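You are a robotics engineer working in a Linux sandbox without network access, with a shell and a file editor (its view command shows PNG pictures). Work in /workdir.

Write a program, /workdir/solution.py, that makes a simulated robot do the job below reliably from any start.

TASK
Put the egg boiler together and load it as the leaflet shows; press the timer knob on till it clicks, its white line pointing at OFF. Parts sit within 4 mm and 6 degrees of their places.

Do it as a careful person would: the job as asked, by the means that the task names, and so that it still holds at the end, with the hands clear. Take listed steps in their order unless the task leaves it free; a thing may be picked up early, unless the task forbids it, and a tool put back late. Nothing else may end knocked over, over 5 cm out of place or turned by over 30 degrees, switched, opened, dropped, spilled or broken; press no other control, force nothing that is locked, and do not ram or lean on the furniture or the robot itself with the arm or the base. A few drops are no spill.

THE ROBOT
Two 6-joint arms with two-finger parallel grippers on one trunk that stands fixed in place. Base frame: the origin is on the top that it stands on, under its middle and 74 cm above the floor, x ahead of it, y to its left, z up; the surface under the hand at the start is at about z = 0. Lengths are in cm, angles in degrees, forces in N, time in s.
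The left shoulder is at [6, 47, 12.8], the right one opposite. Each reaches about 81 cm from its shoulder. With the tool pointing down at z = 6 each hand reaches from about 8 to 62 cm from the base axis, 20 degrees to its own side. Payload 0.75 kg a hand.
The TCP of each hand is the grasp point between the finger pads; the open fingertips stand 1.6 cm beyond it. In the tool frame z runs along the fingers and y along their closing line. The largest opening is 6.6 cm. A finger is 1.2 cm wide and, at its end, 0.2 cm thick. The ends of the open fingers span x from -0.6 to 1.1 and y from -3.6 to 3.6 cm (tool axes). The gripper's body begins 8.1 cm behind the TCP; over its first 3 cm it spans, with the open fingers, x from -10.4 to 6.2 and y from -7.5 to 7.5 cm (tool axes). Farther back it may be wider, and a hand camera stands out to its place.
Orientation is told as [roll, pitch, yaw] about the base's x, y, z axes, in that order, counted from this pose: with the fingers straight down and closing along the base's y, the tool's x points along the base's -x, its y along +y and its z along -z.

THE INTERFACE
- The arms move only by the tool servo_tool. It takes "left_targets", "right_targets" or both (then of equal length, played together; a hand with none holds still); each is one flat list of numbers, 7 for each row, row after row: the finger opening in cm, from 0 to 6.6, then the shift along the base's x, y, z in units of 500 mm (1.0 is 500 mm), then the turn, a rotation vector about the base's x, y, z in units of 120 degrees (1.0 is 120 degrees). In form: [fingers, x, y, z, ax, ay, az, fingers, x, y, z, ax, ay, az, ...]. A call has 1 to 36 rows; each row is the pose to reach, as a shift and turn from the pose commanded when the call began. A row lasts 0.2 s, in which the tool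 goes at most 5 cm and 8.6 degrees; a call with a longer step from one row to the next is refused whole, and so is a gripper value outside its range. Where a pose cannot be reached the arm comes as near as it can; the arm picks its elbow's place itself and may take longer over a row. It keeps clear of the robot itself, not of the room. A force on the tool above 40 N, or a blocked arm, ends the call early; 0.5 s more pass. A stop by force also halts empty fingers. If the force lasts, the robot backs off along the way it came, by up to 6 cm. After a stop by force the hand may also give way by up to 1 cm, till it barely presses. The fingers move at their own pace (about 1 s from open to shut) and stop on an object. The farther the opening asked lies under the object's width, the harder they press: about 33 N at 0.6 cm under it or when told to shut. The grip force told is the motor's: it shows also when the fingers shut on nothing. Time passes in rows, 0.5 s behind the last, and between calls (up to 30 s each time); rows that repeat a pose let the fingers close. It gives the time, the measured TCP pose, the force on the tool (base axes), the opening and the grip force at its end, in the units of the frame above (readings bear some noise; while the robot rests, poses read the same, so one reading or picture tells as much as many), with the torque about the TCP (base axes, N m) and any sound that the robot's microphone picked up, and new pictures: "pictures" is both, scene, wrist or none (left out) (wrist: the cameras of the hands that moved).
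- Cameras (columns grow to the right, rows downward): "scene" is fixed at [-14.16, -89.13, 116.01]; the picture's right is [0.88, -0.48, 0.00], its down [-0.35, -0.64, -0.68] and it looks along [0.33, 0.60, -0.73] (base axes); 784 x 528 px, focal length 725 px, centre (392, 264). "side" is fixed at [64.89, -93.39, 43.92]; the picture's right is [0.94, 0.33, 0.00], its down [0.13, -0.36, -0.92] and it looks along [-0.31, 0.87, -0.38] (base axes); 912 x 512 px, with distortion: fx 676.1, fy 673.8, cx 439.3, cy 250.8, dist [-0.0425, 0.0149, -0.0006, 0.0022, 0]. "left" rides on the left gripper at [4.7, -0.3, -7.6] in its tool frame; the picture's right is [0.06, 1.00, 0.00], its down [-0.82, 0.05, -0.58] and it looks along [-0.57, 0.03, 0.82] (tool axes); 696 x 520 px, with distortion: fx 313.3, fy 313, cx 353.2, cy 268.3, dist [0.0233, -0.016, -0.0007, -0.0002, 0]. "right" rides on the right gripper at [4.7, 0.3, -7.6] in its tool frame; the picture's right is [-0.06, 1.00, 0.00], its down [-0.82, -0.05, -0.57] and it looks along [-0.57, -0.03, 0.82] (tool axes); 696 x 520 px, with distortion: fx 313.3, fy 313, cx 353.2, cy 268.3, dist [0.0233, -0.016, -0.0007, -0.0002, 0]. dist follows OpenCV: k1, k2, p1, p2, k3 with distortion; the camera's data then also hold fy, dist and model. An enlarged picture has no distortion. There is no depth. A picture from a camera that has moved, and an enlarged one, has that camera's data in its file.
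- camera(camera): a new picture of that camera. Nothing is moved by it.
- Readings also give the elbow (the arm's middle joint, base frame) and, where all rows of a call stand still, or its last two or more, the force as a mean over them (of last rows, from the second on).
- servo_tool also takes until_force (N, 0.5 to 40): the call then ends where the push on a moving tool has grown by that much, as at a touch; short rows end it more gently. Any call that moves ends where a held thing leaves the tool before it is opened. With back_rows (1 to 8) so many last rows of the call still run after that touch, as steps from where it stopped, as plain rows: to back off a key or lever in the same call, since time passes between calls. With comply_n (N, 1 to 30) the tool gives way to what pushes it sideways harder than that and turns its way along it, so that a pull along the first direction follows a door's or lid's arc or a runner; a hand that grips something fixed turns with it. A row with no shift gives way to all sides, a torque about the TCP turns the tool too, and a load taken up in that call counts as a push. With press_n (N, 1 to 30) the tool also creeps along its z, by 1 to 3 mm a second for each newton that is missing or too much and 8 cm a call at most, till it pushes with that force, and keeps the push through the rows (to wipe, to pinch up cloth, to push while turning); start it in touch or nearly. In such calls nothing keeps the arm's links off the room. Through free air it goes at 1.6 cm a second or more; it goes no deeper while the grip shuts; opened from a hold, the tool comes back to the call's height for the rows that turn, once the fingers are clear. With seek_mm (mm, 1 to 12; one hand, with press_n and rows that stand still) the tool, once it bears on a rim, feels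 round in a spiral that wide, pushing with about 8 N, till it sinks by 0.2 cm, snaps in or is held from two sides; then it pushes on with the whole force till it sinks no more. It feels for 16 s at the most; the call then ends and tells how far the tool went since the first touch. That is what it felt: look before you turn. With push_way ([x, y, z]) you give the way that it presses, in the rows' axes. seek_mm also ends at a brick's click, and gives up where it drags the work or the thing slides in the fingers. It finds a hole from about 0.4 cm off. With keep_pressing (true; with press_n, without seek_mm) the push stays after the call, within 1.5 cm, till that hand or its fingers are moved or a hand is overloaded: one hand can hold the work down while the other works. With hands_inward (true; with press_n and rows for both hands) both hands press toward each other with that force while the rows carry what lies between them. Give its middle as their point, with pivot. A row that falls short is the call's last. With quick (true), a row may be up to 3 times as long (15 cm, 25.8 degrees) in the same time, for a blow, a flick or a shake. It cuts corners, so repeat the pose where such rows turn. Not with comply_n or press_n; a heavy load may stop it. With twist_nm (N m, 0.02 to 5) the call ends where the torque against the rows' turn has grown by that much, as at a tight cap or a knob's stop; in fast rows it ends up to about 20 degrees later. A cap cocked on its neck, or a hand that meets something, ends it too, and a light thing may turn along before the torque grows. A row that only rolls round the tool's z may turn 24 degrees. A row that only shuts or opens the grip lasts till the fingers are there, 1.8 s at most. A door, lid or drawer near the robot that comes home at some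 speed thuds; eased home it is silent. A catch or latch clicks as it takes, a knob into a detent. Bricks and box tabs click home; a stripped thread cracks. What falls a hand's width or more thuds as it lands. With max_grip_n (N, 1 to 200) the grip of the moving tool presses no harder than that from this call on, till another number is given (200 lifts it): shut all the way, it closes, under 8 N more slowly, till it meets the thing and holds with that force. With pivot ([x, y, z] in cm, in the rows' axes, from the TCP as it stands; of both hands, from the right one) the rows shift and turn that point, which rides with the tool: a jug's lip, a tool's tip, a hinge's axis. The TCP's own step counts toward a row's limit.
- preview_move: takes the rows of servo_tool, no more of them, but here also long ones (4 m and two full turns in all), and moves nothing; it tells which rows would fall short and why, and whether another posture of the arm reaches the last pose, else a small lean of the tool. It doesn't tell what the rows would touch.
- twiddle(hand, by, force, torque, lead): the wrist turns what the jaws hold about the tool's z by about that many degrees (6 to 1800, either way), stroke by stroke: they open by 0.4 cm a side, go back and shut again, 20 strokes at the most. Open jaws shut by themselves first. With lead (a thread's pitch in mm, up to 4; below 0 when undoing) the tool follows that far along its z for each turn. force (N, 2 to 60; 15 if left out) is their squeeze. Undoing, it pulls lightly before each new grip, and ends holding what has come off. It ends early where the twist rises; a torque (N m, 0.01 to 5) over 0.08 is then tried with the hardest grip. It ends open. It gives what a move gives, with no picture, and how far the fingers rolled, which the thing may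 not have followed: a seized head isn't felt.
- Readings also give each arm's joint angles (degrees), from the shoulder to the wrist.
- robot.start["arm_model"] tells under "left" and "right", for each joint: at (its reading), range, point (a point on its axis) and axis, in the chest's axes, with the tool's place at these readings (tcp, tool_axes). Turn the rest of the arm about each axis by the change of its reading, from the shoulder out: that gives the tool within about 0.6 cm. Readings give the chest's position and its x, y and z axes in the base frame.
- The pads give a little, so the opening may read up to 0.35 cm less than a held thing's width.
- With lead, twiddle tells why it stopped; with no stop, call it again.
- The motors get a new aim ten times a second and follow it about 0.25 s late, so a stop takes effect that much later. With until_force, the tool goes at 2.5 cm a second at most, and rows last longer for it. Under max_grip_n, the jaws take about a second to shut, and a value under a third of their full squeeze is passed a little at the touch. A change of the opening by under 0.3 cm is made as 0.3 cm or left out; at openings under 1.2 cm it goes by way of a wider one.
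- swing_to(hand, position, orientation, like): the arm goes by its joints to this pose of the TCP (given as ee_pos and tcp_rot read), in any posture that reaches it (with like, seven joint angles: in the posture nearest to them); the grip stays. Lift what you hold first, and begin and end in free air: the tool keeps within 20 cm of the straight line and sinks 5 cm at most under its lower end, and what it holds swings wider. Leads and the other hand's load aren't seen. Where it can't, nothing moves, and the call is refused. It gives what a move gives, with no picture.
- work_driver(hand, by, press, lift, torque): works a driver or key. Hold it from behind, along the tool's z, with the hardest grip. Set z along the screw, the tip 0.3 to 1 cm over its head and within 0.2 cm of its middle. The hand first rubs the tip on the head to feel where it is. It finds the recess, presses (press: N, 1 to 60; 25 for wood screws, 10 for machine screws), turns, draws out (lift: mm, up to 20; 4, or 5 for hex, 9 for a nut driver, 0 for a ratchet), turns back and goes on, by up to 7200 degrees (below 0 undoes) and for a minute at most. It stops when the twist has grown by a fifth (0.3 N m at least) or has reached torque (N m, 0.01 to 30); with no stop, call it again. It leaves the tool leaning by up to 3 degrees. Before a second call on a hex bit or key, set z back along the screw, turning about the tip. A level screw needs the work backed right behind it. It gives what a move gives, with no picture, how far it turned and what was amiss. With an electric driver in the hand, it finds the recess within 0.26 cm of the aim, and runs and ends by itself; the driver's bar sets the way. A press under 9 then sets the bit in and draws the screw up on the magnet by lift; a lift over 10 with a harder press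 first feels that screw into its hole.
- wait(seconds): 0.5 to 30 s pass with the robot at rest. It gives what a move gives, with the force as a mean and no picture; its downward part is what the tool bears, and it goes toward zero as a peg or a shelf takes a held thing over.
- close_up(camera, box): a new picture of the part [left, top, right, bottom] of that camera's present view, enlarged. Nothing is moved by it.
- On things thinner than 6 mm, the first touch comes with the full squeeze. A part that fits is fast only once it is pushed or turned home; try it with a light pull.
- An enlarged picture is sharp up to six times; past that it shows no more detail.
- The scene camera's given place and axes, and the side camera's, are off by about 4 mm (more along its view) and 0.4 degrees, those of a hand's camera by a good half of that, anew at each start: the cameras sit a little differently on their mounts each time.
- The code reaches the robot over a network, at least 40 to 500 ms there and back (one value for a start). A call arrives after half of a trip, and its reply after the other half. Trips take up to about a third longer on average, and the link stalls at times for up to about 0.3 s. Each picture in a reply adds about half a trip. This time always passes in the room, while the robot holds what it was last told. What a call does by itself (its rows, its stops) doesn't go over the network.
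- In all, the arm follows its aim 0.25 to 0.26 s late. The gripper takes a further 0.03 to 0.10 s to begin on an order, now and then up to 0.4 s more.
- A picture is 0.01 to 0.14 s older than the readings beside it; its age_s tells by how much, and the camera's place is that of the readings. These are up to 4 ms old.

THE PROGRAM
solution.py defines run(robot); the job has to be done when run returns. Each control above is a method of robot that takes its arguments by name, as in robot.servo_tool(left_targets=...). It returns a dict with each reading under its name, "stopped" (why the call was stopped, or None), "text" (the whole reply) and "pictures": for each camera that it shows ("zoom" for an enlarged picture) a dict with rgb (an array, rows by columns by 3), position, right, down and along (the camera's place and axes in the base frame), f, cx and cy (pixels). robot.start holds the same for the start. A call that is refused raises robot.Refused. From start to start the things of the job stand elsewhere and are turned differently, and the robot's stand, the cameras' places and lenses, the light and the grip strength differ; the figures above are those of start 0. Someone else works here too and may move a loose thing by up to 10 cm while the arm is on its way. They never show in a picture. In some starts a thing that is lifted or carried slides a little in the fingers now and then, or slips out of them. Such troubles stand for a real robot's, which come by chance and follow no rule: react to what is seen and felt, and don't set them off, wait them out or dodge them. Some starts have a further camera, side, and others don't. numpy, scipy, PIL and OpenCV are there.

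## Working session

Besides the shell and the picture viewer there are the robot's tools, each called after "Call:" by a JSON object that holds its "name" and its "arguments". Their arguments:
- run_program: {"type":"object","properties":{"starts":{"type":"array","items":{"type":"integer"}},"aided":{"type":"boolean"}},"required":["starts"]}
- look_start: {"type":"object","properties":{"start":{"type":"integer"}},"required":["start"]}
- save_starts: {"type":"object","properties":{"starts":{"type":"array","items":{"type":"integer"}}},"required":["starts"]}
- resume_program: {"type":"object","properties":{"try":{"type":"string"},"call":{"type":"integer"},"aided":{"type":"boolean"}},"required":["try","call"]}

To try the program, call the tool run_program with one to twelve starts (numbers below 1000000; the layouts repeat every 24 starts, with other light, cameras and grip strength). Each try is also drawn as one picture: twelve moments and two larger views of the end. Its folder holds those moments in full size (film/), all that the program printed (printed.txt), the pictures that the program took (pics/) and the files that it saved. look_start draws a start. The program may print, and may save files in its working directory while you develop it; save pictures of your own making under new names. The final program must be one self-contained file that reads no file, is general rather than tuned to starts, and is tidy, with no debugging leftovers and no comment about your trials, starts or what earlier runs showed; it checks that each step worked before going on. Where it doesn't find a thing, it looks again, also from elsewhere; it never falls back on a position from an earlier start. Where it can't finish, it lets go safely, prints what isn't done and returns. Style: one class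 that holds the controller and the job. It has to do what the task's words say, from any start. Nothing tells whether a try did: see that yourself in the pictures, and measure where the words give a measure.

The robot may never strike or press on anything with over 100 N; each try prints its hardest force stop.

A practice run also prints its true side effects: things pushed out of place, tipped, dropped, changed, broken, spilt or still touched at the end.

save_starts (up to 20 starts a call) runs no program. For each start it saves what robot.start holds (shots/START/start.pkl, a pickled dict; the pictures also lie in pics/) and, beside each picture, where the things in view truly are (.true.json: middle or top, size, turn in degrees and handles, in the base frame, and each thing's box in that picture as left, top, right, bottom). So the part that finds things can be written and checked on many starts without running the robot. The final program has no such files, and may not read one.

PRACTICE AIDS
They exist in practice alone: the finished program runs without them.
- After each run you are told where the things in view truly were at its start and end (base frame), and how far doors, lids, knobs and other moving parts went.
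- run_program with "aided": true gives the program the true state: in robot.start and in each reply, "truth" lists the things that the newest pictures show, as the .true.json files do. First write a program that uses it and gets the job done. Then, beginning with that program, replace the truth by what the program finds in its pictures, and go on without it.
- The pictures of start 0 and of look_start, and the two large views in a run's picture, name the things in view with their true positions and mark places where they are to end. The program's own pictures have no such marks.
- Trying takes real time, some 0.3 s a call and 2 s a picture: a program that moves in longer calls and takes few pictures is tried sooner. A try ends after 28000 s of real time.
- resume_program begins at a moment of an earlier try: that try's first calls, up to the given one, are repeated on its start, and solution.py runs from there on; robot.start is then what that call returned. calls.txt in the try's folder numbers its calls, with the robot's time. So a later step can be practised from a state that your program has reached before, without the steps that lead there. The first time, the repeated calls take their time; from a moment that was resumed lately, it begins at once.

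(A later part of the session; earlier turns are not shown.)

```bash
cd /workdir && sed -n 1,450p core.py
```

```text
"""Assemble and load the egg boiler as its leaflet shows.

Every part has a model of its shape. Its outline is fitted to the cameras' pictures in one Kalman
filter that also learns the arms' joint offsets and the cameras' mounts. Grasps are chosen by reach
and clearance, and each part is looked at again once it has been let go.
Lengths are in cm and angles in radians unless they are written with DEG.
"""
import heapq
from collections import namedtuple
from functools import lru_cache, partial

import cv2
import numpy as np
from scipy.spatial import ConvexHull
from scipy.spatial.transform import Rotation

DEG = np.pi / 180
HANDS = ("left", "right")


# ---------------------------------------------------------------- rigid motions (4 x 4, stackable)

def rigid(shift=(0, 0, 0), turn=(0, 0, 0)):
    shift, turn = np.broadcast_arrays(np.asarray(shift, float), np.asarray(turn, float))
    T = np.zeros(shift.shape[:-1] + (4, 4))
    T[..., :3, :3] = Rotation.from_rotvec(turn.reshape(-1, 3).copy()).as_matrix().reshape(T[..., :3, :3].shape)
    T[..., :3, 3], T[..., 3, 3] = shift, 1
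    return T


def about(axis, angle):
    return rigid(turn=np.multiply.outer(angle, np.eye(3)[axis]))


def along(axis, length):
    return rigid(np.multiply.outer(length, np.eye(3)[axis]))


def turn_of(T):
    return Rotation.from_matrix(T[..., :3, :3].reshape(-1, 3, 3)).as_rotvec().reshape(T.shape[:-2] + (3,))


def moved(T, points):
    return points @ T[..., :3, :3].swapaxes(-1, -2) + T[..., None, :3, 3]


def lean_of(T):
    return np.arctan2(norm(T[..., :2, 2]), T[..., 2, 2])


def adjoint(T):
    """Turns a twist (turn, shift) in the frame T into one in T's parent."""
    R = T[:3, :3]
    return np.block([[R, 0 * R], [np.cross(T[:3, 3], R.T).T, R]])


def norm(vectors):
    return np.linalg.norm(vectors, axis=-1)


def unit(vectors):
    return vectors / (norm(vectors)[..., None] + 1e-12)


inv = np.linalg.inv


# ---------------------------------------------------------------- shapes

# Weights on the log of (red, green, blue, the least of them, the most) that rise where a picture
# passes onto a thing of that colour.
COLOURS = {"red": (1, -1, 0, 0, 0), "yellow": (.5, .5, -1, 0, 0), "white": (.3, -.6, .3, 1, -.55),
           "black": (-.4, -.35, -.25, 0, 0), "steel": (-.1, -.5, 1, 0, 0), "haze": (0, 0, 1, 0, 0)}
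WEIGHTS = np.array(list(COLOURS.values()))
WHITE = list(COLOURS).index("white")
CELL = 0.025


def channels(rgb):
    return np.log(np.dstack([rgb, rgb.min(-1), rgb.max(-1)]) + 12)


def band(r0, r1, z0, z1):
    return [(r0, z0), (r1, z0), (r1, z1), (r0, z1)]


def solid(profile, colour=None, at=(0, 0), half=(0, 0), kind="opaque", lowest=-9, key=False):
    """An (r, z) profile swept round a point, or round a rectangle with the half sides `half`.

    It holds a distance table and samples of its edges with the normals of the faces that meet there.
    kind is opaque, clear, hole (cuts the solids before it) or mark (an outline without a body).
    Edges under `lowest` are left out. A key solid is one that shows how its part is turned.
    """
    profile, at, half = np.array(profile, float), np.array(at, float), np.array(half, float)
    count = 96 if profile[:, 0].max() > 3 else 48
    angle = np.arange(count + 1) * 2 * np.pi / count
    facet = np.c_[np.cos(angle), np.sin(angle)]
    out = unit(facet[1:] + facet[:-1])
    core = at + np.sign(out) * half
    rim, rim_out = core, out
    if half.any():
        for side in facet[:-1:count // 4].round():
            across = np.array([-side[1], side[0]])
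            offsets = np.linspace(-1, 1, 30)[:, None] * across * half
            rim, rim_out = np.r_[rim, at + side * half + offsets], np.r_[rim_out, side + 0 * offsets]
    step = np.roll(profile, -1, 0) - profile
    normal = unit(np.c_[step[:, 1], -step[:, 0]])

    def swept(rz, directions, origin=0):
        return np.c_[origin + rz[0] * directions, np.full(len(directions), rz[1])]

    edges = []
    for i, corner in enumerate(profile):
        if corner[0] > 0 and (kind != "hole" or corner[0] == profile[:, 0].min()):
            edges.append((swept(corner, rim_out, rim), swept(normal[i - 1], rim_out), swept(normal[i], rim_out)))
        if normal[i, 0] > 0.05 and kind != "hole":
            pieces = int(norm(step[i]) / 0.25) + 1
            edges += [(swept(corner + (k + 0.5) / pieces * step[i], out, core), swept(normal[i], facet[:-1]),
                       swept(normal[i], facet[1:])) for k in range(pieces)]
    edges = np.concatenate(edges, axis=1)
    low = np.array([-3, profile[:, 1].min() - 3])
    filled = np.zeros(((profile.max(0) + 3 - low) / CELL).astype(int)[::-1], np.uint8)
    for mirror in (1, -1):
        cv2.fillPoly(filled, [((profile * (mirror, 1) - low) / CELL).round().astype(np.int32)], 1)
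    table = CELL * (cv2.distanceTransform(1 - filled, cv2.DIST_L2, 0) - cv2.distanceTransform(filled, cv2.DIST_L2, 0))
    colour = list(COLOURS).index(colour) if colour else -1
    return {"colour": colour, "kind": kind, "key": key, "at": at, "half": half, "low": low, "table": table,
            "bore": profile[:, 0].min(), "edges": edges[:, edges[0, :, 2] > lowest]}


def distance(body, points):
    """From points to a solid, negative inside; a hole has its bore for an inside. True up to 3 cm."""
    r = norm(np.maximum(np.abs(points[..., :2] - body["at"]) - body["half"], 0))
    if body["kind"] == "hole":
        return r - body["bore"]
    rows, columns = body["table"].shape
    return body["table"][np.clip((points[..., 2] - body["low"][1]) / CELL + 0.5, 0, rows - 1).astype(int),
                         np.minimum((r - body["low"][0]) / CELL + 0.5, columns - 1).astype(int)]


def shape(solids, circles, turns=1, **more):
    """A part: its solids, the (radius, height, colour, sign) circles by which it is first spotted,
    and how many of its turns about z look alike (0: all of them)."""
    points = np.concatenate([s["edges"][0] for s in solids])
    hull = points[ConvexHull(points).vertices]
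    hull = hull[np.unique((hull / 0.8).round(), axis=0, return_index=True)[1]]
    middle = (points.min(0) + points.max(0)) / 2
    return {"solids": solids, "circles": circles, "turns": turns, "hull": hull, "middle": middle,
            "radius": norm(points - middle).max(), **more}


def holes(places, bore, colour):
    return [solid(band(bore, bore + 1, 0, .4), colour, place, kind="hole", key=True) for place in places]


def post(top, colour=None):
    return solid([(0, .4), (.5, .4), (.5, top - 1.3), (.8, top - 1.3), (.8, top), (0, top)], colour)


EGG_HOLES = [(3.1, 3.1), (3.1, -3.1), (-3.1, -3.1), (-3.1, 3.1)]
CUP_HOLES = [(0, 4.1), (0, -4.1)]
EGG = [(2.15 * np.sin(a) * (1 + .11 * np.cos(a)), -2.85 * np.cos(a)) for a in np.linspace(0, np.pi, 33)]
# Directions spread evenly over the sphere, among which an egg's axis is sought.
AXES = np.array([(np.sqrt(1 - z * z) * np.cos(2.39996 * i), np.sqrt(1 - z * z) * np.sin(2.39996 * i), z)
                 for i, z in enumerate(np.linspace(-1, 1, 4000))])

# Origins lie under the middle of each part, an egg's at its middle. The base's x points at OFF.
SHAPES = {
    "base": shape([
        solid([(6.67, 6.2), (8.35, 6.2), (8.35, 7), (7.65, 7), (7.65, 7.8), (7.45, 7.8), (7.45, 7), (6.67, 7)], "black"),
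        solid(band(4.78, 5.25, 4, 4.37), "black"),
        solid([(0, 0), (8.28, 0), (8.28, 6.1), (6.9, 6.1), (6.9, 3.95), (0, 3.95)]),
        solid(band(0, 1.8, 0, 3.1), "black", (9.5, 0), (2.15, 1.65), lowest=.2, key=True)],
        [(8.35, 6.6, "black", 1), (6.67, 6.4, "black", -1), (4.78, 3.4, "black", -1)]),
    "knob": shape([solid([(0, 0), (1.4, 0), (1.365, 1.78), (0, 1.78)], "red"),
                   solid(band(0, .02, 1.78, 1.8), "white", (.66, 0), (.67, .11), "mark", key=True)],
                  [(1.4, 1.1, "red", 1)]),
    "dish": shape([solid(band(0, 4.6, 1.56, 1.6), "steel", kind="mark"),
                   solid([(0, 0), (4.6, 0), (4.6, 1.5), (4.5, 1.5), (4.5, .1), (0, .1)])], [(4.6, 1.6, "steel", 1)], 0),
    "egg rack": shape([solid(band(0, 7.27, 0, .4), "red"), *holes(EGG_HOLES, 1.74, "red"), post(5.2, "red")],
                      [(7.2, .3, "red", 1)], 4),
    "egg": shape([solid(EGG, "white")], [(2.3, 2.4, "white", 1)], 0),
    "ring": shape([solid([(7.9, 0), (8.15, 0), (8.15, 6), (7.65, 6), (7.65, 6.8), (7.45, 6.8), (7.45, 6), (6.7, 6),
                          (6.7, 5.7), (7.9, 5.7)], "haze", kind="clear")],
                  [(6.7, 5.8, "haze", -1), (8.15, 5.8, "haze", 1)], 0),
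    "cup rack": shape([solid(band(0, 7.24, 0, .4), "white"), *holes(CUP_HOLES, 2.34, "white"), post(4.6)],
                      [(7.2, .3, "white", 1)], 2),
    "cup": shape([solid(band(0, 2.8, 1.3, 2.8), "yellow"),
                  solid([(0, 0), (1.5, 0), (2.1, .6), (2.1, 1.3), (0, 1.3)], "yellow", lowest=.9)],
                 [(2.8, 2.1, "yellow", 1)], 0),
    "lid": shape([solid([(0, 0), (8.15, 0), (8.15, 2.6), (7, 4.6), (3.8, 6.1), (0, 6.12)], "haze", kind="clear"),
                  solid([(0, 6.12), (.9, 6.12), (.9, 7.15), (1.5, 7.15), (1.5, 8.32), (0, 8.4)], "black")],
                 [(1.5, 7.7, "black", 1), (8.15, 1.5, "haze", 1)], 0),
}
PARTS = ["base", "knob", "dish", "egg rack", "egg 1", "egg 2", "egg 3", "egg 4", "ring", "cup rack",
         "cup 1", "cup 2", "lid"]
PROBES = [(0, 0), (0, 0), (.15, .15), (-.15, -.15), (.15, -.15), (-.15, .15)]  # offsets for a part that catches
BOARD = 0.8
SWELL = 0.5
Setback = RuntimeError  # a step did not work; the job recovers and tries again


def kind_of(name):
    return name.rstrip(" 1234")


def other_of(hand):
    return HANDS[hand == "left"]


# The gripper in its tool frame, as convex blocks; the fingers' y counts from their pads.
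FINGER = [[(x, y, 1.6) for x in (-.08, .9) for y in (0, .17)]
          + [(-2, .5, -3), (2.4, .5, -3), (-1.9, 2.8, -3), (1.9, 2.8, -3)],
          [(x, y, z) for x, z in ((-2, -3), (2.3, -2.6), (3.1, -3.3), (3.1, -4.6), (-2.6, -4.3), (-2, -7.5), (2, -7.5))
           for y in (.5, 2.9)]]
BODY = [[(x, y, z) for x in xs for y in (-wide, wide) for z in zs] for xs, wide, zs in (
    ((-2.3, 2.3), 7.5, (-7.2, -10.2)), ((2.3, 6.2), 1.2, (-6.6, -8.9)), ((-10.8, -3), 2.8, (-9.2, -14)),
    ((-3.5, 3.2), 3.2, (-10, -22)))]


def gripper_blocks(opening):
    return [(np.array(block) + (0, opening / 2, 0)) * (1, side, 1) for block in FINGER for side in (1, -1)] + [
        np.array(block, float) for block in BODY]


@lru_cache
def gripper_cloud(opening):
    """Points on the gripper's edges; the two fingertips come first."""
    lines = [np.linspace(block[a], block[b], int(norm(block[a] - block[b]) / (.5 if i < 2 else 1.3)) + 2)
             for i, block in enumerate(gripper_blocks(opening))
             for a, b in {tuple(sorted(face[[k, k - 1]])) for face in ConvexHull(block).simplices for k in range(3)}]
    return np.unique(np.concatenate(lines).round(1), axis=0)


# How each kind is gripped: at (r, z), with the fingertips `reach` beyond that and, given room, `deeper`
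# still; the width there, the openings to come and to go with, the squeeze (N), the most that the tool may
# lean (degrees), and the heights over its seat from which the part comes down and at which it enters.
Grip = namedtuple("Grip", "r z reach deeper width come go force lean above enters")
GRIPS = {
    "knob": Grip(0, 1.2, .5, .2, 2.8, 4, 3.5, 200, 45, 3, 1.2),
    "dish": Grip(4.55, 1.35, .35, .5, .1, 2.5, .6, 200, 20, 5, .9),
    "egg rack": Grip(0, 4.55, .5, .7, 1.6, 6.6, 4, 200, 45, 3.5, 1.3),
    "egg": Grip(0, -.3, .8, .6, 4.3, 6.5, 5.4, 14, 55, 4, .9),
    "ring": Grip(7.42, 5.85, .8, .6, 1.45, 4, 2.8, 200, 35, 7, 1.3),
    "cup rack": Grip(0, 3.95, .5, .7, 1.6, 6.6, 4, 200, 50, 3.5, 1.3),
    "cup": Grip(0, 2.15, .4, .3, 5.6, 6.6, 6.6, 12, 45, 3.5, 1.4),
    "lid": Grip(0, 7.75, .5, .6, 3, 6.6, 5, 200, 55, 6, 1.3),
}

# What each kind rests on in the end, and where.
SEATS = {"knob": ("base", [(10.83, 0, 3.02)]), "dish": ("base", [(0, 0, 4)]), "egg rack": ("base", [(0, 0, 7)]),
         "egg": ("egg rack", [(*hole, 2.2) for hole in EGG_HOLES]), "ring": ("base", [(0, 0, 7)]),
         "cup rack": ("ring", [(0, 0, 6)]), "cup": ("cup rack", [(*hole, -.9) for hole in CUP_HOLES]),
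         "lid": ("ring", [(0, 0, 6)])}


class EggBoilerJob:
    """The controller of both arms and the job that they do."""

    def __init__(self, robot):
        self.robot = robot
        model = robot.start["arm_model"]
        self.shoulder = {h: np.add(model[h]["point"][1], robot.start["chest position"]) for h in HANDS}
        joints = np.array([model["left"]["point"][j] for j in (1, 3, 5)] + [model["left"]["tcp"]])
        self.links = norm(np.diff(joints, axis=0))
        self.limits = DEG * np.array([(-170, 170), (-90, 78), (22, 163), (-168, 168), (16, 121), (-168, 168)])
        self.sag, self.play = DEG * np.array([(0, -1.1, -.6, 0, 0, 0), (.3, .7, .4, .12, .12, .3)])
        self.slack = {h: np.zeros(6) for h in HANDS}
        self.opening = {h: 6.6 for h in HANDS}
        self.begun, self.done, self.gaps, self.surveys, self.tried = set(), set(), {}, 0, []
        self.clicked, self.hand, self.source = False, "left", None
        self.reading = robot.start
        self.joints = {h: self.read_joints(h) for h in HANDS}
        self.lens = {name: robot.start["pictures"][name] for name in HANDS + ("scene",)}

        # The filter: six errors (turn, shift) for each frame, and for each arm's joint offsets.
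        frames = list(HANDS) + [c + " camera" for c in self.lens] + PARTS
        self.slot = {n: slice(6 * i, 6 * i + 6) for i, n in enumerate(frames + [h + " joints" for h in HANDS])}
        self.cov = np.eye(6 * len(self.slot))
        self.offset = {h: np.zeros(6) for h in HANDS}
        self.parent, self.local, self.votes = {}, {}, {}
        for hand in HANDS:
            self.put(hand, rigid(), None, .2 * DEG, .1)
            self.cov[self.slot[hand + " joints"], self.slot[hand + " joints"]] = np.diag(
                (DEG * np.array([2, 1, 1.2, 3.5, 2, 3.5])) ** 2)
        for name, lens in self.lens.items():
            T = rigid(lens["position"])
            T[:3, :3] = np.transpose([lens["right"], lens["down"], lens["along"]])
            self.put(name + " camera", rigid(T[:3, 3], turn_of(T)), name if name in HANDS else None, .4 * DEG, .4)

    # ------------------------------------------------------------ kinematics

    def chain(self, hand, q):
        """The frames of the six joints and of the tool, for angles (heading, upper arm's lean, elbow,
        forearm's roll, wrist's bend, tool's roll)."""
        upper, fore, tool = self.links
        frames = [rigid(self.shoulder[hand])]
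        for i, (axis, length) in enumerate(((2, 0), (1, upper), (1, 0), (2, fore), (1, 0), (2, tool))):
            frames.append(frames[-1] @ about(axis, q[..., i]) @ along(2, length))
        return frames

    def angles(self, hand, T, least=0):
        """Joint angles for tool poses, with the wrist bent forward and the elbow up and bent by `least` or more."""
        upper, fore, tool = self.links
        wrist = T[..., :3, 3] - tool * T[..., :3, 2] - self.shoulder[hand]
        span = norm(wrist)
        heading = np.arctan2(wrist[..., 1], wrist[..., 0])
        elbow = np.arccos(np.clip((span ** 2 - upper ** 2 - fore ** 2) / (2 * upper * fore), -1, np.cos(least)))
        lean = np.arccos(wrist[..., 2] / span) - np.arctan2(fore * np.sin(elbow), upper + fore * np.cos(elbow))
        R = inv(about(2, heading) @ about(1, lean + elbow)) @ T
        return np.stack([heading, lean, elbow, np.arctan2(R[..., 1, 2], R[..., 0, 2]),
                         np.arccos(np.clip(R[..., 2, 2], -1, 1)), np.arctan2(R[..., 2, 1], -R[..., 2, 0])], -1)

    def read_joints(self, hand):
        turn = Rotation.from_euler("xyz", self.reading[hand + "_tcp_rot"], degrees=True).as_rotvec()
        return self.angles(hand, rigid(self.reading[hand + "_ee_pos"], turn) @ about(1, np.pi))

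    def solve(self, hand, T):
        """The joint readings at which the tool truly stands at T. The elbow never straightens, or it might flip."""
        return self.angles(hand, T @ inv(self.local[hand]), 19 * DEG) - self.offset[hand]

    def strain(self, hand, T, roughly=False):
        """How awkward poses are for the arm; infinite where it cannot take them. Those that it needs to
        take only roughly may lie beyond its reach."""
        q = self.solve(hand, T)
        room = np.minimum(q - self.limits[:, 0], self.limits[:, 1] - q)
        cost = np.maximum(1 - room / (DEG * np.array([20, 10, 20, 20, 15, 20])), 0) ** 2 @ (1, 1, 2, 1, 1, 1)
        allowed = (room > 0) | roughly & (np.arange(6) == 2) & (q < np.pi / 2)
        return np.where(allowed.all(-1), cost + .05 * (q[..., [3, 5]] ** 2).sum(-1), np.inf)

    # ------------------------------------------------------------ the filter

    def pose(self, name):
        if name in HANDS:
            return self.chain(name, self.joints[name] + self.offset[name])[-1] @ self.local[name]
        return self.pose(self.parent[name]) @ self.local[name] if self.parent[name] else self.local[name]

    def twists(self, name):
        """How each of the filter's errors moves that frame."""
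        S = self.twists(self.parent[name]) if self.parent[name] else np.zeros((6, len(self.cov)))
        S[:, self.slot[name]] = adjoint(self.pose(name))
        if name in HANDS:
            frames = self.chain(name, self.joints[name] + self.offset[name])
            S[:, self.slot[name + " joints"]] = np.transpose(
                [adjoint(T)[:, axis] for T, axis in zip(frames, (2, 1, 1, 2, 1, 2))])
        return S

    def put(self, name, T, parent, turn, shift, pivot=(0, 0, 0)):
        """Set a frame anew, unsure by `turn` about `pivot` and by `shift`, in its own axes."""
        self.parent[name], self.local[name] = parent, inv(self.pose(parent)) @ T if parent else T
        self.cov[self.slot[name]] = self.cov[:, self.slot[name]] = 0
        self.loosen(name, turn, shift, pivot)

    def loosen(self, name, turn, shift, pivot=(0, 0, 0)):
        spread = adjoint(rigid(pivot)) * np.r_[np.broadcast_to(turn, 3), np.broadcast_to(shift, 3)]
        self.cov[self.slot[name], self.slot[name]] += spread @ spread.T

    def nudge(self, change):
        for name, T in self.local.items():
            self.local[name] = T @ rigid(change[self.slot[name]][3:], change[self.slot[name]][:3])
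        for hand in HANDS:
            self.offset[hand] = self.offset[hand] + change[self.slot[hand + " joints"]]

    def snapshot(self):
        return tuple(part.copy() for part in (self.parent, self.local, self.offset, self.votes, self.cov))

    def restore(self, state):
        self.parent, self.local, self.offset, self.votes, self.cov = (part.copy() for part in state)

    def known(self):
        """The parts whose poses are known, with those of all that they rest on."""
        names = []
        for name in PARTS:
            if name in self.local and self.parent[name] in (None, *HANDS, *names):
                names.append(name)
        return names

    def forget(self, name):
        self.local.pop(name, None)
        self.votes.pop(name, None)

    def middle(self, name):
        return moved(self.pose(name), SHAPES[kind_of(name)]["middle"][None])[0]

    # ------------------------------------------------------------ seeing

    def project(self, view, points):
        """Pixels and depths of points in the base frame."""
        seen = moved(inv(self.pose(view["frame"])), points)
        depth = np.maximum(seen[..., 2], .1)
        return seen[..., :2] / depth[..., None] * view["f"] + (view["cx"] - .5, view["cy"] - .5), depth

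    def picture(self, camera, points=None, margin=1.5):
        """A picture enlarged round these points, or of the whole view; None if they lie outside it."""
        size = np.array(self.lens[camera]["rgb"].shape[1::-1])
        low, high = np.zeros(2), size
        if points is not None:
            pixels, depth = self.project({**self.lens[camera], "frame": camera + " camera"}, points)
            pad = margin * self.lens[camera]["f"] / depth.mean()
            low, high = np.maximum(pixels.min(0) - pad, 0), np.minimum(pixels.max(0) + pad, size)
            if (high - low < pad).any():
                return None
            half = size / 2 * max(((high - low) / size).max(), 1 / 5)
            centre = np.clip((low + high) / 2, half, size - half)
            low, high = centre - half, centre + half
        shot = self.robot.close_up(camera=camera, box=[int(round(c)) for c in (*low, *high)])["pictures"]["zoom"]
        return {"frame": camera + " camera", "f": shot["f"], "cx": shot["cx"], "cy": shot["cy"], "size": size,
                "image": cv2.GaussianBlur(shot["rgb"].astype(np.float32), (0, 0), 1)}

    @staticmethod
    def sample(image, pixels):
        pixels = pixels.astype(np.float32)
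        return cv2.remap(image, pixels[..., 0], pixels[..., 1], cv2.INTER_LINEAR, borderMode=cv2.BORDER_REPLICATE)

    def in_view(self, view, points):
        """Which points lie in the picture and behind neither gripper."""
        pixels, depth = self.project(view, points)
        free = (pixels > 4).all(-1) & (pixels < view["size"] - 5).all(-1) & (depth > 1)
        for hand in HANDS:
            to_tool = inv(self.pose(hand))
            eye, ends = (to_tool @ self.pose(view["frame"]))[:3, 3], moved(to_tool, points[free])
            blocks = gripper_blocks(self.reading[hand + "_gripper_width"])
            hidden = np.zeros(len(ends), bool)
            for block in blocks[:4] if view["frame"].startswith(hand) else blocks:
                planes = ConvexHull(block).equations
                gap, rate = .15 - planes[:, 3] - planes[:, :3] @ eye, (ends - eye) @ planes[:, :3].T + 1e-9
                hidden |= (np.where(rate < 0, gap / rate, 0).max(1, initial=0)
                           < np.where(rate > 0, gap / rate, 1).min(1, initial=1))
            free[free] = ~hidden
        return free

    def outline(self, view, name, T, spacing=5, others=True):
        """The part's outline as it would show at T: its points, their normals and (key flag, colour, 0)."""
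        eye = (inv(T) @ self.pose(view["frame"]))[:3, 3]
        found = []
        for body in SHAPES[kind_of(name)]["solids"]:
            if body["colour"] >= 0:
                points, one, two = body["edges"]
                a, b = ((eye - points) * one).sum(1), ((eye - points) * two).sum(1)
                keep = np.nonzero(a * b < 0)[0]
                cells = self.project(view, moved(T, points[keep]))[0] // spacing
                keep = keep[np.unique(cells @ (1e5, 1), return_index=True)[1]]
                normals = unit(np.abs(b[keep, None]) * one[keep] + np.abs(a[keep, None]) * two[keep])
                found.append(np.stack([points[keep], normals, 0 * normals + (body["key"], body["colour"], 0)]))
        edge = np.concatenate(found, axis=1)
        edge = edge[:, self.in_view(view, moved(T, edge[0]))]
        # Drop what a solid hides, a clear one from close by, and what has its own colour for a background.
        start = moved(T, edge[0] + .1 * edge[1])
        ray = unit(self.pose(view["frame"])[:3, 3] - start)
        keep = np.ones(len(start), bool)
```

```bash
cd /workdir && sed -n 450,880p core.py
```

```text
        keep = np.ones(len(start), bool)
        for other in [name] + [n for n in self.known() if others and n != name]:
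            model, to_part = SHAPES[kind_of(other)], inv(T if other == name else self.pose(other))
            origin, way = moved(to_part, start), ray @ to_part[:3, :3].T
            nearest = ((model["middle"] - origin) * way).sum(1)
            near = np.nonzero(keep & (norm(origin + nearest[:, None] * way - model["middle"]) < model["radius"]))[0]
            steps = nearest[near, None] + np.arange(model["radius"], -model["radius"], -.03 * spacing)
            trace = origin[near, None] + steps[..., None] * way[near, None]
            hit = np.zeros(steps.shape, int)
            for body in model["solids"]:
                if body["kind"] != "mark":
                    inside, alike = distance(body, trace) < 0, edge[2, near, 1:2] == body["colour"]
                    if body["kind"] == "clear" and other != name:
                        alike = edge[2, near, 1:2] == WHITE
                        inside &= (np.abs(steps) < 1.5) & (alike | (steps > 0))
                    hit = np.where(inside, (1 + alike) * (body["kind"] != "hole"), hit)
            first = np.arange(len(near)), (hit > 0).argmax(1)
            keep[near] = (hit[first] == 0) | (hit[first] == 1) & (steps[first] < .3)
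        return edge[:, keep]

    def trace(self, view, T, edge):
        """An outline in the picture: pixels, outward directions, and how a twist moves it outward."""
        points, camera = moved(T, edge[0]), self.pose(view["frame"])
        pixels, depth = self.project(view, points)
        out = unit(edge[1] @ T[:3, :3].T @ camera[:3, :2])
        slope = np.c_[out * view["f"], -(out * (pixels - (view["cx"], view["cy"]))).sum(1)] / depth[:, None]
        slope = slope @ camera[:3, :3].T
        return pixels, out, np.c_[np.cross(points, slope), slope]

    def best_shift(self, view, pixels, out, edge, window):
        """The shift of an outline within the window that best parts its colours, and its score."""
        step = max(1.5, window / 12)
        grid = np.mgrid[-window:window + .1:step, -window:window + .1:step].reshape(2, -1, 1).transpose(1, 2, 0)
        inner, outer = (channels(self.sample(view["image"], pixels + grid + side * (step + 1) * out)) for side in (-1, 1))
        score = np.clip(((inner - outer) * WEIGHTS[edge[2, :, 1].astype(int)]).sum(2), -.1, .25).mean(1) / .25
        best = (score - .03 * norm(grid[:, 0]) / window).argmax()
        return grid[best, 0], score[best]

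    def edges(self, view, pixels, out, edge, reach, shaded=False):
        """The likeliest edge across each outline point, and its strength from 0 to 1. In the hand's
        shade, white may be darker than its background."""
        steps = np.arange(-reach - 2, reach + 2.1, .5)
        line = pixels[:, None] + steps[:, None] * out[:, None]
        rgb = sum(self.sample(view["image"], line + side * out[:, None, ::-1] * (1, -1)) for side in (-2, 0, 2)) / 3
        feature = (channels(rgb) * WEIGHTS[edge[2, :, 1:2].astype(int)]).sum(2)
        drop, change, steps = (feature[:, :-4] - feature[:, 4:]) / 2, norm(rgb[:, :-4] - rgb[:, 4:]), steps[2:-2]
        if shaded:
            drop = np.maximum(drop, (edge[2, :, 1:2] == WHITE) * .4 * change / (norm(rgb[:, 2:-2]) + 20))
        before, here, after = change[:, :-2], change[:, 1:-1], change[:, 2:]
        drop = np.where((here > before) & (here >= after), np.maximum(drop[:, 1:-1] - .006, 0), 0)
        best = (drop / (drop + .08) * np.exp(-(steps[1:-1] / reach) ** 2)).argmax(1)
        at = np.arange(len(pixels)), best
        fine = np.clip((before[at] - after[at]) / np.minimum(before[at] - 2 * here[at] + after[at], -1e-6), -1, 1)
        return pixels + (steps[best + 1] + fine / 4)[:, None] * out, drop[at] / (drop[at] + .015)

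    def fit(self, view, name, keys=True, fixed=None):
        """Update the filter from the part's outline, with or without its key solids, or from a fixed one.
        Gives the share of it that the picture bears out, or None if too little of it is in view."""
        def outline():
            whole = self.outline(view, name, self.pose(name)) if fixed is None else fixed
            return whole[:, whole[2, :, 0] <= keys]

        edge, change = outline(), np.zeros(len(self.cov))
        if edge.shape[1] < 12:
            return None
        prior = inv(self.cov)
        S = self.twists(name) - self.twists(view["frame"])
        pixels, out, slope = self.trace(view, self.pose(name), edge)
        doubt = np.sqrt(np.einsum("ij,jk,ik->i", slope, S @ self.cov @ S.T, slope)).max()
        depth = self.project(view, moved(self.pose(name), edge[0]))[1].mean()
        scale = view["f"] / depth
        shift, _ = self.best_shift(view, pixels, out, edge, min(3 * doubt + 3, 3 * scale))
        noise, swell = np.hypot(.5, .02 * scale), 0
        for turn, reach in enumerate(np.geomspace(np.clip(doubt, 4, max(4, .8 * scale)), 2 + noise, 6)):
            if turn in (2, 4):
                edge = outline()
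                if edge.shape[1] < 12:
                    return 0
            pixels, out, _ = self.trace(view, self.pose(name), edge)
            target, strength = self.edges(view, pixels + shift * (turn == 0), out, edge, reach, depth < 20)
            S = self.twists(name) - self.twists(view["frame"])
            miss = ((pixels + shift * (turn == 0) - target) * out).sum(1) - swell
            for _ in range(3):
                weight = strength / (1 + (miss / max(noise, reach / 3)) ** 2) ** 2 * min(1, 40 / len(miss)) / noise ** 2
                pixels, _, slope = self.trace(view, self.pose(name), edge)
                miss = ((pixels - target) * out).sum(1)
                # Blur swells or shrinks a whole outline by part of a pixel; that is estimated along.
                share = weight / (weight.sum() + 1 / SWELL ** 2)
                weighed = (slope - share @ slope).T * weight
                information = prior + S.T @ (weighed @ slope) @ S
                step = np.linalg.solve(information, -prior @ change - S.T @ (weighed @ miss))
                self.nudge(step)
                change += step
                miss += slope @ (S @ step)
                swell = share @ miss
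                miss -= swell
        self.cov = inv(information)
        self.cov = (self.cov + self.cov.T) / 2
        borne, key = strength / (1 + (miss / (2 * noise)) ** 4), edge[2, :, 0] > 0
        if name in self.votes:
            self.vote(view, name, target, out, weight)
        support = min(borne.mean(), borne[key].mean() + .15) if key.sum() > 8 else borne.mean()
        return support - max(change @ prior @ change - 25, 0) / 100

    def vote(self, view, name, pixels, out, weight):
        """Add up how badly each axis explains an egg's outline. One view leaves two axes open, which
        mirror each other; the sum over several views tells them apart."""
        rays = (pixels - (view["cx"] - .5, view["cy"] - .5)) / view["f"]
        normals = unit(np.c_[out, -(out * rays).sum(1)]) @ self.pose(view["frame"])[:3, :3].T
        cosines = np.linspace(-1, 1, 101)
        extent = (np.c_[np.sqrt(1 - cosines ** 2), cosines] @ np.transpose(EGG)).max(1)
        gaps = np.interp(AXES @ normals.T, cosines, extent)
        gaps -= gaps @ (np.linalg.pinv(normals * np.sqrt(weight)[:, None]) * np.sqrt(weight)).T @ normals.T
        pixel = norm(self.middle(name) - self.pose(view["frame"])[:3, 3]) / view["f"]
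        cost = np.log(1 + gaps ** 2 / (.02 ** 2 + pixel ** 2 / 4)) @ weight * 20 / (weight.sum() + 1e-9)
        self.votes[name] = self.votes[name] + cost

    def favoured(self, name):
        """Poses of an egg where it is, with its axes in the order of the votes."""
        x, y, z = AXES[np.argsort(self.votes[name])[:150]].T
        return rigid(self.pose(name)[:3, 3]) @ about(2, np.arctan2(y, x)) @ about(1, np.arccos(z))

    def point(self, name, T):
        self.put(name, T, self.parent[name], (.08, .08, .01), .7)

    def match(self, view, name, keys=True):
        """Fit the part. An egg is then turned to the axis that its views favour, if that is another."""
        support, votes = self.fit(view, name, keys), self.votes.get(name)
        if support and name in self.votes and votes[AXES @ self.pose(name)[:3, 2] > .98].min() > votes.min() + 1:
            self.point(name, self.favoured(name)[0])
            support, self.votes[name] = self.fit(view, name), votes
        return support

    def unsettle(self, name, shift):
        """Allow for a part's having moved by about `shift`. What stands on the table or has been seen
        to sit right keeps its height, and but for an egg it stays flat."""
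        model, egg = SHAPES[kind_of(name)], kind_of(name) == "egg"
        free = self.parent[name] in HANDS or (not self.parent[name] if egg else name in self.begun - self.done)
        self.loosen(name, np.array([free or egg, free or egg, model["turns"] > 0]) * shift / model["radius"],
                    np.array([1, 1, free or .1 * egg]) * shift, model["middle"])

    def track(self, view, name):
        """Fit a known part: True if it is there or close by, False if not, None if the view cannot tell."""
        before = self.snapshot()
        for shift in (0, .7):
            if shift and name in self.votes:
                self.point(name, self.likeliest(view, name, self.favoured(name)[:150:4], .6)[0])
            self.unsettle(name, shift)
            support = self.match(view, name)
            if support and support > self.enough(name) + .25 * shift - .07:
                return True
            self.restore(before)
            if support is None:
                return None
        return False

    @staticmethod
    def enough(name):
        return {"ring": .3, "lid": .3, "base": .4, "egg": .5}.get(kind_of(name), .5)

    def hull(self, *names):
        return np.concatenate([moved(self.pose(name), SHAPES[kind_of(name)]["hull"]) for name in names])

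    def look(self, camera, *names):
        """Take a close picture of these parts and track them; tells of the last one."""
        view = self.picture(camera, self.hull(*names))
        return view and [self.track(view, name) for name in names][-1]

    def discover(self, view, name):
        """Search a whole picture for the part, and make sure of it in a close one."""
        before = self.snapshot()
        if not self.find(view, name):
            return False
        turned = self.pose(name) @ about(2, np.arange(0, 360, 45) * DEG)
        close = self.picture(view["frame"].split()[0], moved(turned, SHAPES[kind_of(name)]["hull"]).reshape(-1, 3))
        spot = np.r_[self.pose(name)[:2, 3], self.level(name) if self.parent[name] else 0]
        self.restore(before)
        return self.find(close, name, [spot])

    def level(self, name):
        """How much higher the part rests on the boiler than on the table; 0 before its turn has come."""
        return self.places(name)[0][2] - self.lies(name)[0, 2, 3] if name in self.begun else 0

    def spots(self, view, name, level):
        """Free places at this level at which the picture shows the part's circles, the best first."""
        cell = .25
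        ground = np.stack(np.meshgrid(np.arange(6, 68, cell), np.arange(-62, 62, cell), [level], indexing="ij"), -1)[:, :, 0]
        score, circles = 0, SHAPES[kind_of(name)]["circles"]
        for radius, height, colour, sign in circles:
            points = ground + (0, 0, height + BOARD)
            feature = channels(self.sample(view["image"], self.project(view, points)[0])) @ COLOURS[colour]
            slope = np.array(np.gradient(cv2.GaussianBlur(feature, (0, 0), 1.2)))
            free = cv2.resize(self.in_view(view, points[::4, ::4].reshape(-1, 3)).astype(float).reshape(
                points[::4, ::4].shape[:2]), feature.shape[::-1]) > .9
            slope *= free / (np.hypot(*slope) + .02)
            cells = int(radius / cell) + 5
            offsets = np.mgrid[-cells:cells + 1, -cells:cells + 1] * cell
            span = np.hypot(*offsets) + 1e-9
            ring = np.exp(-((span - radius) / .35) ** 2)
            kernels = -sign * offsets / span * ring / ring.sum() / len(circles)
            score = score + sum(cv2.filter2D(s, -1, k, borderType=cv2.BORDER_CONSTANT) for s, k in zip(slope, kernels))
        peaks = (score == cv2.dilate(score, np.ones((11, 11)))) & (score > .15)
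        if level:
            peaks &= norm(ground[..., :2] - self.places(name)[0][:2]) < 11
        for other in self.known():
            if self.parent[other] not in HANDS and (kind_of(other) == kind_of(name) or not level):
                peaks &= norm(ground[..., :2] - self.middle(other)[:2]) > .55 * SHAPES[kind_of(other)]["radius"] + 1
        return list(ground[peaks][np.argsort(-score[peaks])][:4])

    def lies(self, name):
        """The ways in which a loose part may rest, as poses over a point of the table."""
        if kind_of(name) == "egg":
            lying = along(2, 2.3) @ about(2, np.arange(0, 360, 20) * DEG) @ about(1, 90 * DEG)
            return np.concatenate([along(2, [3, 4.2]), lying])
        return along(2, [0 if name == "base" else .7])

    def put_loose(self, name, T, level=0):
        """Enter a part that rests at about T, on the table or, higher up, on the boiler."""
        support = SEATS[kind_of(name)][0] if level else None
        if kind_of(name) == "egg":
            self.put(name, T, support, (.2, .2, .01), 1)
            self.votes[name] = (3. * (np.abs(AXES[:, 2] - .65) < .3) + 5 * (AXES[:, 2] < -.35)) * (not level)
        else:
            tilt, height = {"base": (.1, .03), "ring": (4, .4), "lid": (4, .4)}.get(
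                name, (6, .6) if name in self.begun else (.5, .4))
            self.put(name, T, support, (tilt * DEG, tilt * DEG, .15 if SHAPES[kind_of(name)]["turns"] else .01),
                     (2, 2, height))

    def likeliest(self, view, name, poses, slip):
        """These poses of the part, ordered by how well the picture shows it, or else its key solids,
        within `slip` cm of them."""
        scores, keyed = np.zeros(len(poses)), SHAPES[kind_of(name)]["turns"]
        for i, T in enumerate(poses):
            edge = self.outline(view, name, T, 8, others=False)
            edge = edge[:, edge[2, :, 0] > 0] if keyed else edge
            if edge.shape[1] > 2:
                scale = view["f"] / self.project(view, T[None, :3, 3])[1][0]
                pixels, out, _ = self.trace(view, T, edge)
                scores[i] = self.best_shift(view, pixels, out, edge, max(slip * scale, 1.5))[1]
                scores[i] = (scores[i] - .3) * len(pixels) if keyed else scores[i]
        return poses[np.argsort(-scores)]

    def find(self, view, name, spots=None):
        """Search a picture for a part whose place is not known. All over the picture its round body is
        sought; at given spots its turn is found too."""
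        self.forget(name)
        before, best = self.snapshot(), (self.enough(name) + (.1 if kind_of(name) == "egg" else .05), None)
        turns, closely = SHAPES[kind_of(name)]["turns"], spots is not None
        twins = [other for other in self.known() if kind_of(other) == kind_of(name)]
        if not closely:
            spots = [spot for level in {0, self.level(name)} for spot in self.spots(view, name, level)]
        for spot in spots:
            for T in self.likeliest(view, name, rigid(spot) @ self.lies(name), .6)[:2]:
                self.put_loose(name, T, spot[2])
                support = self.match(view, name, keys=False)
                if turns and closely and support:
                    T = self.likeliest(view, name, self.pose(name) @ about(2, np.arange(0, 360 / turns, 3) * DEG), .1)[0]
                    self.restore(before)
                    self.put_loose(name, T, spot[2])
                    support = self.fit(view, name)
                if (support and support > best[0] and self.shown(view, name, closely) > .7
                        and not any(norm(self.middle(name) - self.middle(twin)) < 3 for twin in twins)):
                    best = support, self.snapshot()
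                self.restore(before)
        if best[1]:
            self.restore(best[1])
        return bool(best[1])

    def shown(self, view, name, keys=True):
        """The share of the part's solids, of the key ones or of the others, that lies in the picture's free area."""
        groups = [[body["edges"][0, ::5] for body in SHAPES[kind_of(name)]["solids"] if body["key"] == key]
                  for key in {False, keys}]
        return min(self.in_view(view, moved(self.pose(name), np.concatenate(group))).mean() for group in groups if group)

    def find_fingers(self, hand):
        """Learn from the open fingertips how the camera sits on its hand."""
        eye, pieces = self.local[hand + " camera"][:3, 3], []
        for side in (1, -1):
            corners = np.array([(1.15, .74, .6), (.9, .17, 1.6), (.9, 0, 1.6), (-.08, 0, 1.6), (-.5, .115, .6)])
            corners = (corners + (0, self.reading[hand + "_gripper_width"] / 2, 0)) * (1, side, 1)
            for a, b in zip(corners[[0, 2, 3]], corners[[1, 3, 4]]):
                points = a + np.linspace(.15, .85, 10)[:, None] * (b - a)
                normals = unit(np.cross(b - a, points - eye))
                normals *= np.sign(normals @ (a - corners.mean(0)))[:, None]
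                pieces.append([points, normals, 0 * points + (0, list(COLOURS).index("black"), 0)])
        edge = np.concatenate(pieces, axis=1)
        view, before = self.picture(hand, moved(self.pose(hand), edge[0]), .8), self.snapshot()
        if self.fit(view, hand, fixed=edge) < .6:
            self.restore(before)
            return False
        return True

    # ------------------------------------------------------------ moving

    def note(self, reply):
        """Take in a reply's readings. What the arm's model misses fades as the arm moves on."""
        self.reading = reply
        self.clicked |= any(sound in str(reply.get("heard")) for sound in ("snap", "click"))
        for hand in HANDS:
            q = self.read_joints(hand)
            travel = norm(q - self.joints[hand])
            self.joints[hand] = q
            if travel > .3 * DEG:
                kept = .9 * np.exp(-travel / (60 * DEG))
                self.local[hand] = rigid(kept * self.local[hand][:3, 3], kept * turn_of(self.local[hand]))
                self.cov[self.slot[hand]] *= kept
                self.cov[:, self.slot[hand]] *= kept
                self.loosen(hand, .2 * DEG * np.sqrt(1 - kept ** 2), .1 * np.sqrt(1 - kept ** 2))

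    def follow(self, hand, path, rest=1, **options):
        """Drive through joint readings, one a row. Each joint's aim leads it by its sag and its play,
        which makes up for weight and friction. Tells whether the arm got through."""
        last, slack, aims = self.joints[hand], self.slack[hand], []
        origin = last + slack
        for q in path:
            going = np.abs(q - last) > .04 * DEG
            slack, last = np.where(going, np.sign(q - last) * self.play, slack), np.where(going, q, last)
            aims.append(last + slack)
        poses = self.chain(hand, np.array([origin] + aims + aims[-1:] * rest) + self.sag)[-1]
        while len(poses) > 1:
            turns = turn_of(poses[1:37] @ inv(poses[0]))
            count = int(np.cumprod(norm(turns) < 150 * DEG).sum())
            rows = np.c_[np.full(count, self.opening[hand]), (poses[1:count + 1, :3, 3] - poses[0, :3, 3]) / 50,
                         turns[:count] / (120 * DEG)]
            self.note(self.robot.servo_tool(**{hand + "_targets": rows.ravel().tolist()}, **options))
            poses = poses[count:]
            if self.reading["stopped"] or norm((self.chain(hand, self.joints[hand])[-1] - poses[0])[:3, 3]) > 4:
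                self.slack[hand] = np.zeros(6)
                return False
        self.slack[hand] = np.clip(aims[-1] - self.joints[hand], -self.play, self.play)
        return True

    def paced(self, hand, waypoints, pace):
        """Rows along a line of joint waypoints, at most `pace` cm apart and eased at both ends."""
        line = np.concatenate([np.linspace(a, b, 12, endpoint=False) for a, b in zip(waypoints, waypoints[1:])]
                              + [waypoints[-1:]])
        poses = self.chain(hand, line)[-1]
        length = np.r_[0, np.cumsum(np.maximum.reduce([
            norm(np.diff(poses[:, :3, 3], axis=0)) / pace, norm(turn_of(poses[1:] @ inv(poses[:-1]))) / (7 * DEG),
            np.abs(np.diff(line, axis=0)).max(1) / (9 * DEG)]) + 1e-9)]
        count = int(length[-1]) + (3 if length[-1] > 1 else 1)
        speed = np.minimum(1, np.minimum(np.arange(1, count + 1), np.arange(count, 0, -1)) / 3 + .1)
        marks = np.cumsum(speed) / speed.sum() * length[-1]
        return np.transpose([np.interp(marks, length, column) for column in line.T])

    def straight(self, hand, start, end):
        """Joint waypoints along a straight line of the tool."""
        share = np.linspace(0, 1, 7)[:, None]
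        poses = rigid(turn=share * turn_of(end @ inv(start))) @ start
        poses[:, :3, 3] = start[:3, 3] + share * (end - start)[:3, 3]
        return self.solve(hand, poses)

    def viewpoint(self, hand, target, span, slant=0., swing=0.):
        """The tool pose that shows the target from `span` away in the part of the picture that the
        fingers leave free, as near as may be to this slant from upright and swing from the arm's heading."""
        heading = np.arctan2(*(target - self.shoulder[hand])[1::-1])
        slants, swings = (a.ravel() for a in np.meshgrid(np.arange(0, 76, 5) * DEG, np.arange(-90, 91, 15) * DEG))
        poses = (rigid(target) @ about(2, heading + swings) @ about(1, np.pi - slants) @ along(2, -span)
                 @ about(1, 15 * DEG) @ rigid(-self.local[hand + " camera"][:3, 3]))
        cost = self.strain(hand, poses) + 3 * np.abs(slants - slant) + np.abs(swings - swing)
        return poses[cost.argmin()]

    def clearance(self, points, ignore=()):
        """The distance from points to the nearest thing that stands on the table, up to 3 cm."""
        x, y, z = np.moveaxis(points, -1, 0)
        gap = np.minimum(3, np.maximum(.8 * (55.5 + .72 * z - x), np.abs(y) - 30))  # the leaflet's room
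        gap = np.minimum(gap, np.hypot(x, y) - 7)  # the trunk
        for shoulder in self.shoulder.values():
            span = norm(points[..., :2] - shoulder[:2])
            gap = np.minimum(gap, np.minimum(span - 4.5, np.maximum(span - 6.6, z - 8.2)))
        for name in self.known():
            model = SHAPES[kind_of(name)]
            if name not in ignore and self.parent[name] not in HANDS:
                near = norm(points - self.middle(name)) < model["radius"] + 3
                if near.any():
                    local, own = moved(inv(self.pose(name)), points[near]), 3
                    for body in model["solids"]:
                        if body["kind"] != "mark":
                            own = (np.maximum(own, -distance(body, local)) if body["kind"] == "hole"
                                   else np.minimum(own, distance(body, local)))
                    gap[near] = np.minimum(gap[near], own)
        return gap

    def room(self, poses, opening, ignore=()):
        """The gripper's clearance at these tool poses. Only its fingertips may come near the boards."""
        cloud = gripper_cloud(opening)
        points = moved(poses, cloud)
        floor = np.interp(cloud[:, 2], (-3, 0, 1.6), (2.4, .3, -.5))
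        return np.minimum(self.clearance(points, ignore), points[..., 2] - floor).min(-1)

    def held(self, hand):
        return next((name for name in self.known() if self.parent[name] == hand), None)

    def raised(self, hand, poses, lifts):
        """Joint readings for these poses when lifted, drawn in as far as the arm's reach needs."""
        poses = along(2, lifts) @ poses
        wrist = moved(poses, np.array([[0, 0, -self.links[2]]]))[:, 0] - self.shoulder[hand]
        return np.clip(self.solve(hand, rigid(-wrist * np.maximum(1 - 58 / norm(wrist), 0)[:, None]) @ poses),
                       *self.limits.T)

    def way(self, hand, T):
        """Joint waypoints to a pose that rise as far as is needed to clear everything, also what may have
        been moved unseen."""
        ends, load, best = np.array([self.pose(hand), T]), self.held(hand), (-np.inf, None)
        other = moved(self.pose(other_of(hand)), np.array([(0, 0, -4), (-2, 0, -11), (0, 0, -20)]))
        for lifts in sorted(((a, b) for a in (0, 3, 7, 12, 20) for b in (0, 3, 7, 12, 20)), key=sum):
            waypoints = np.array([self.joints[hand], *self.raised(hand, ends, lifts)[np.array(lifts) > 0], self.solve(hand, T)])
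            line = np.r_[waypoints[:1], self.paced(hand, waypoints, 1.5)]
            poses = self.chain(hand, line + self.offset[hand])[-1] @ self.local[hand]
            points, gaps = moved(poses, gripper_cloud(self.opening[hand])), self.room(poses, self.opening[hand])
            if load:
                carried = moved(poses @ self.local[load], SHAPES[kind_of(load)]["hull"])
                points, gaps = np.hstack([points, carried]), np.minimum(gaps, self.clearance(carried).min(1))
            gaps = np.minimum(gaps, norm(points[:, ::5, None] - other).min((1, 2)) - 8)
            from_ends, lowest = poses[:, None, :3, 3] - ends[:, :3, 3], points[..., 2].min(1)
            wanted = np.minimum(2, (np.minimum(gaps[[0, -1]], 1) - .2 + .25 * norm(from_ends)).min(1))
            floor = np.minimum(11, (lowest[[0, -1]] - .5 + .5 * norm(from_ends[..., :2])).min(1))
            spare = min((gaps - wanted).min(), (lowest - floor).min() / 4)
            if spare > best[0] + .05:
                best = spare, waypoints
            if spare >= 0:
                break
        return best[1]

    def drive(self, hand, waypoints, pace, rest=1):
        through = self.follow(hand, self.paced(hand, waypoints, pace), rest)
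        if self.reading["stopped"]:
            raise Setback(f"the {hand} arm was stopped: {self.reading['stopped']}")
        return through

    def travel(self, hand, T, pace=4):
```

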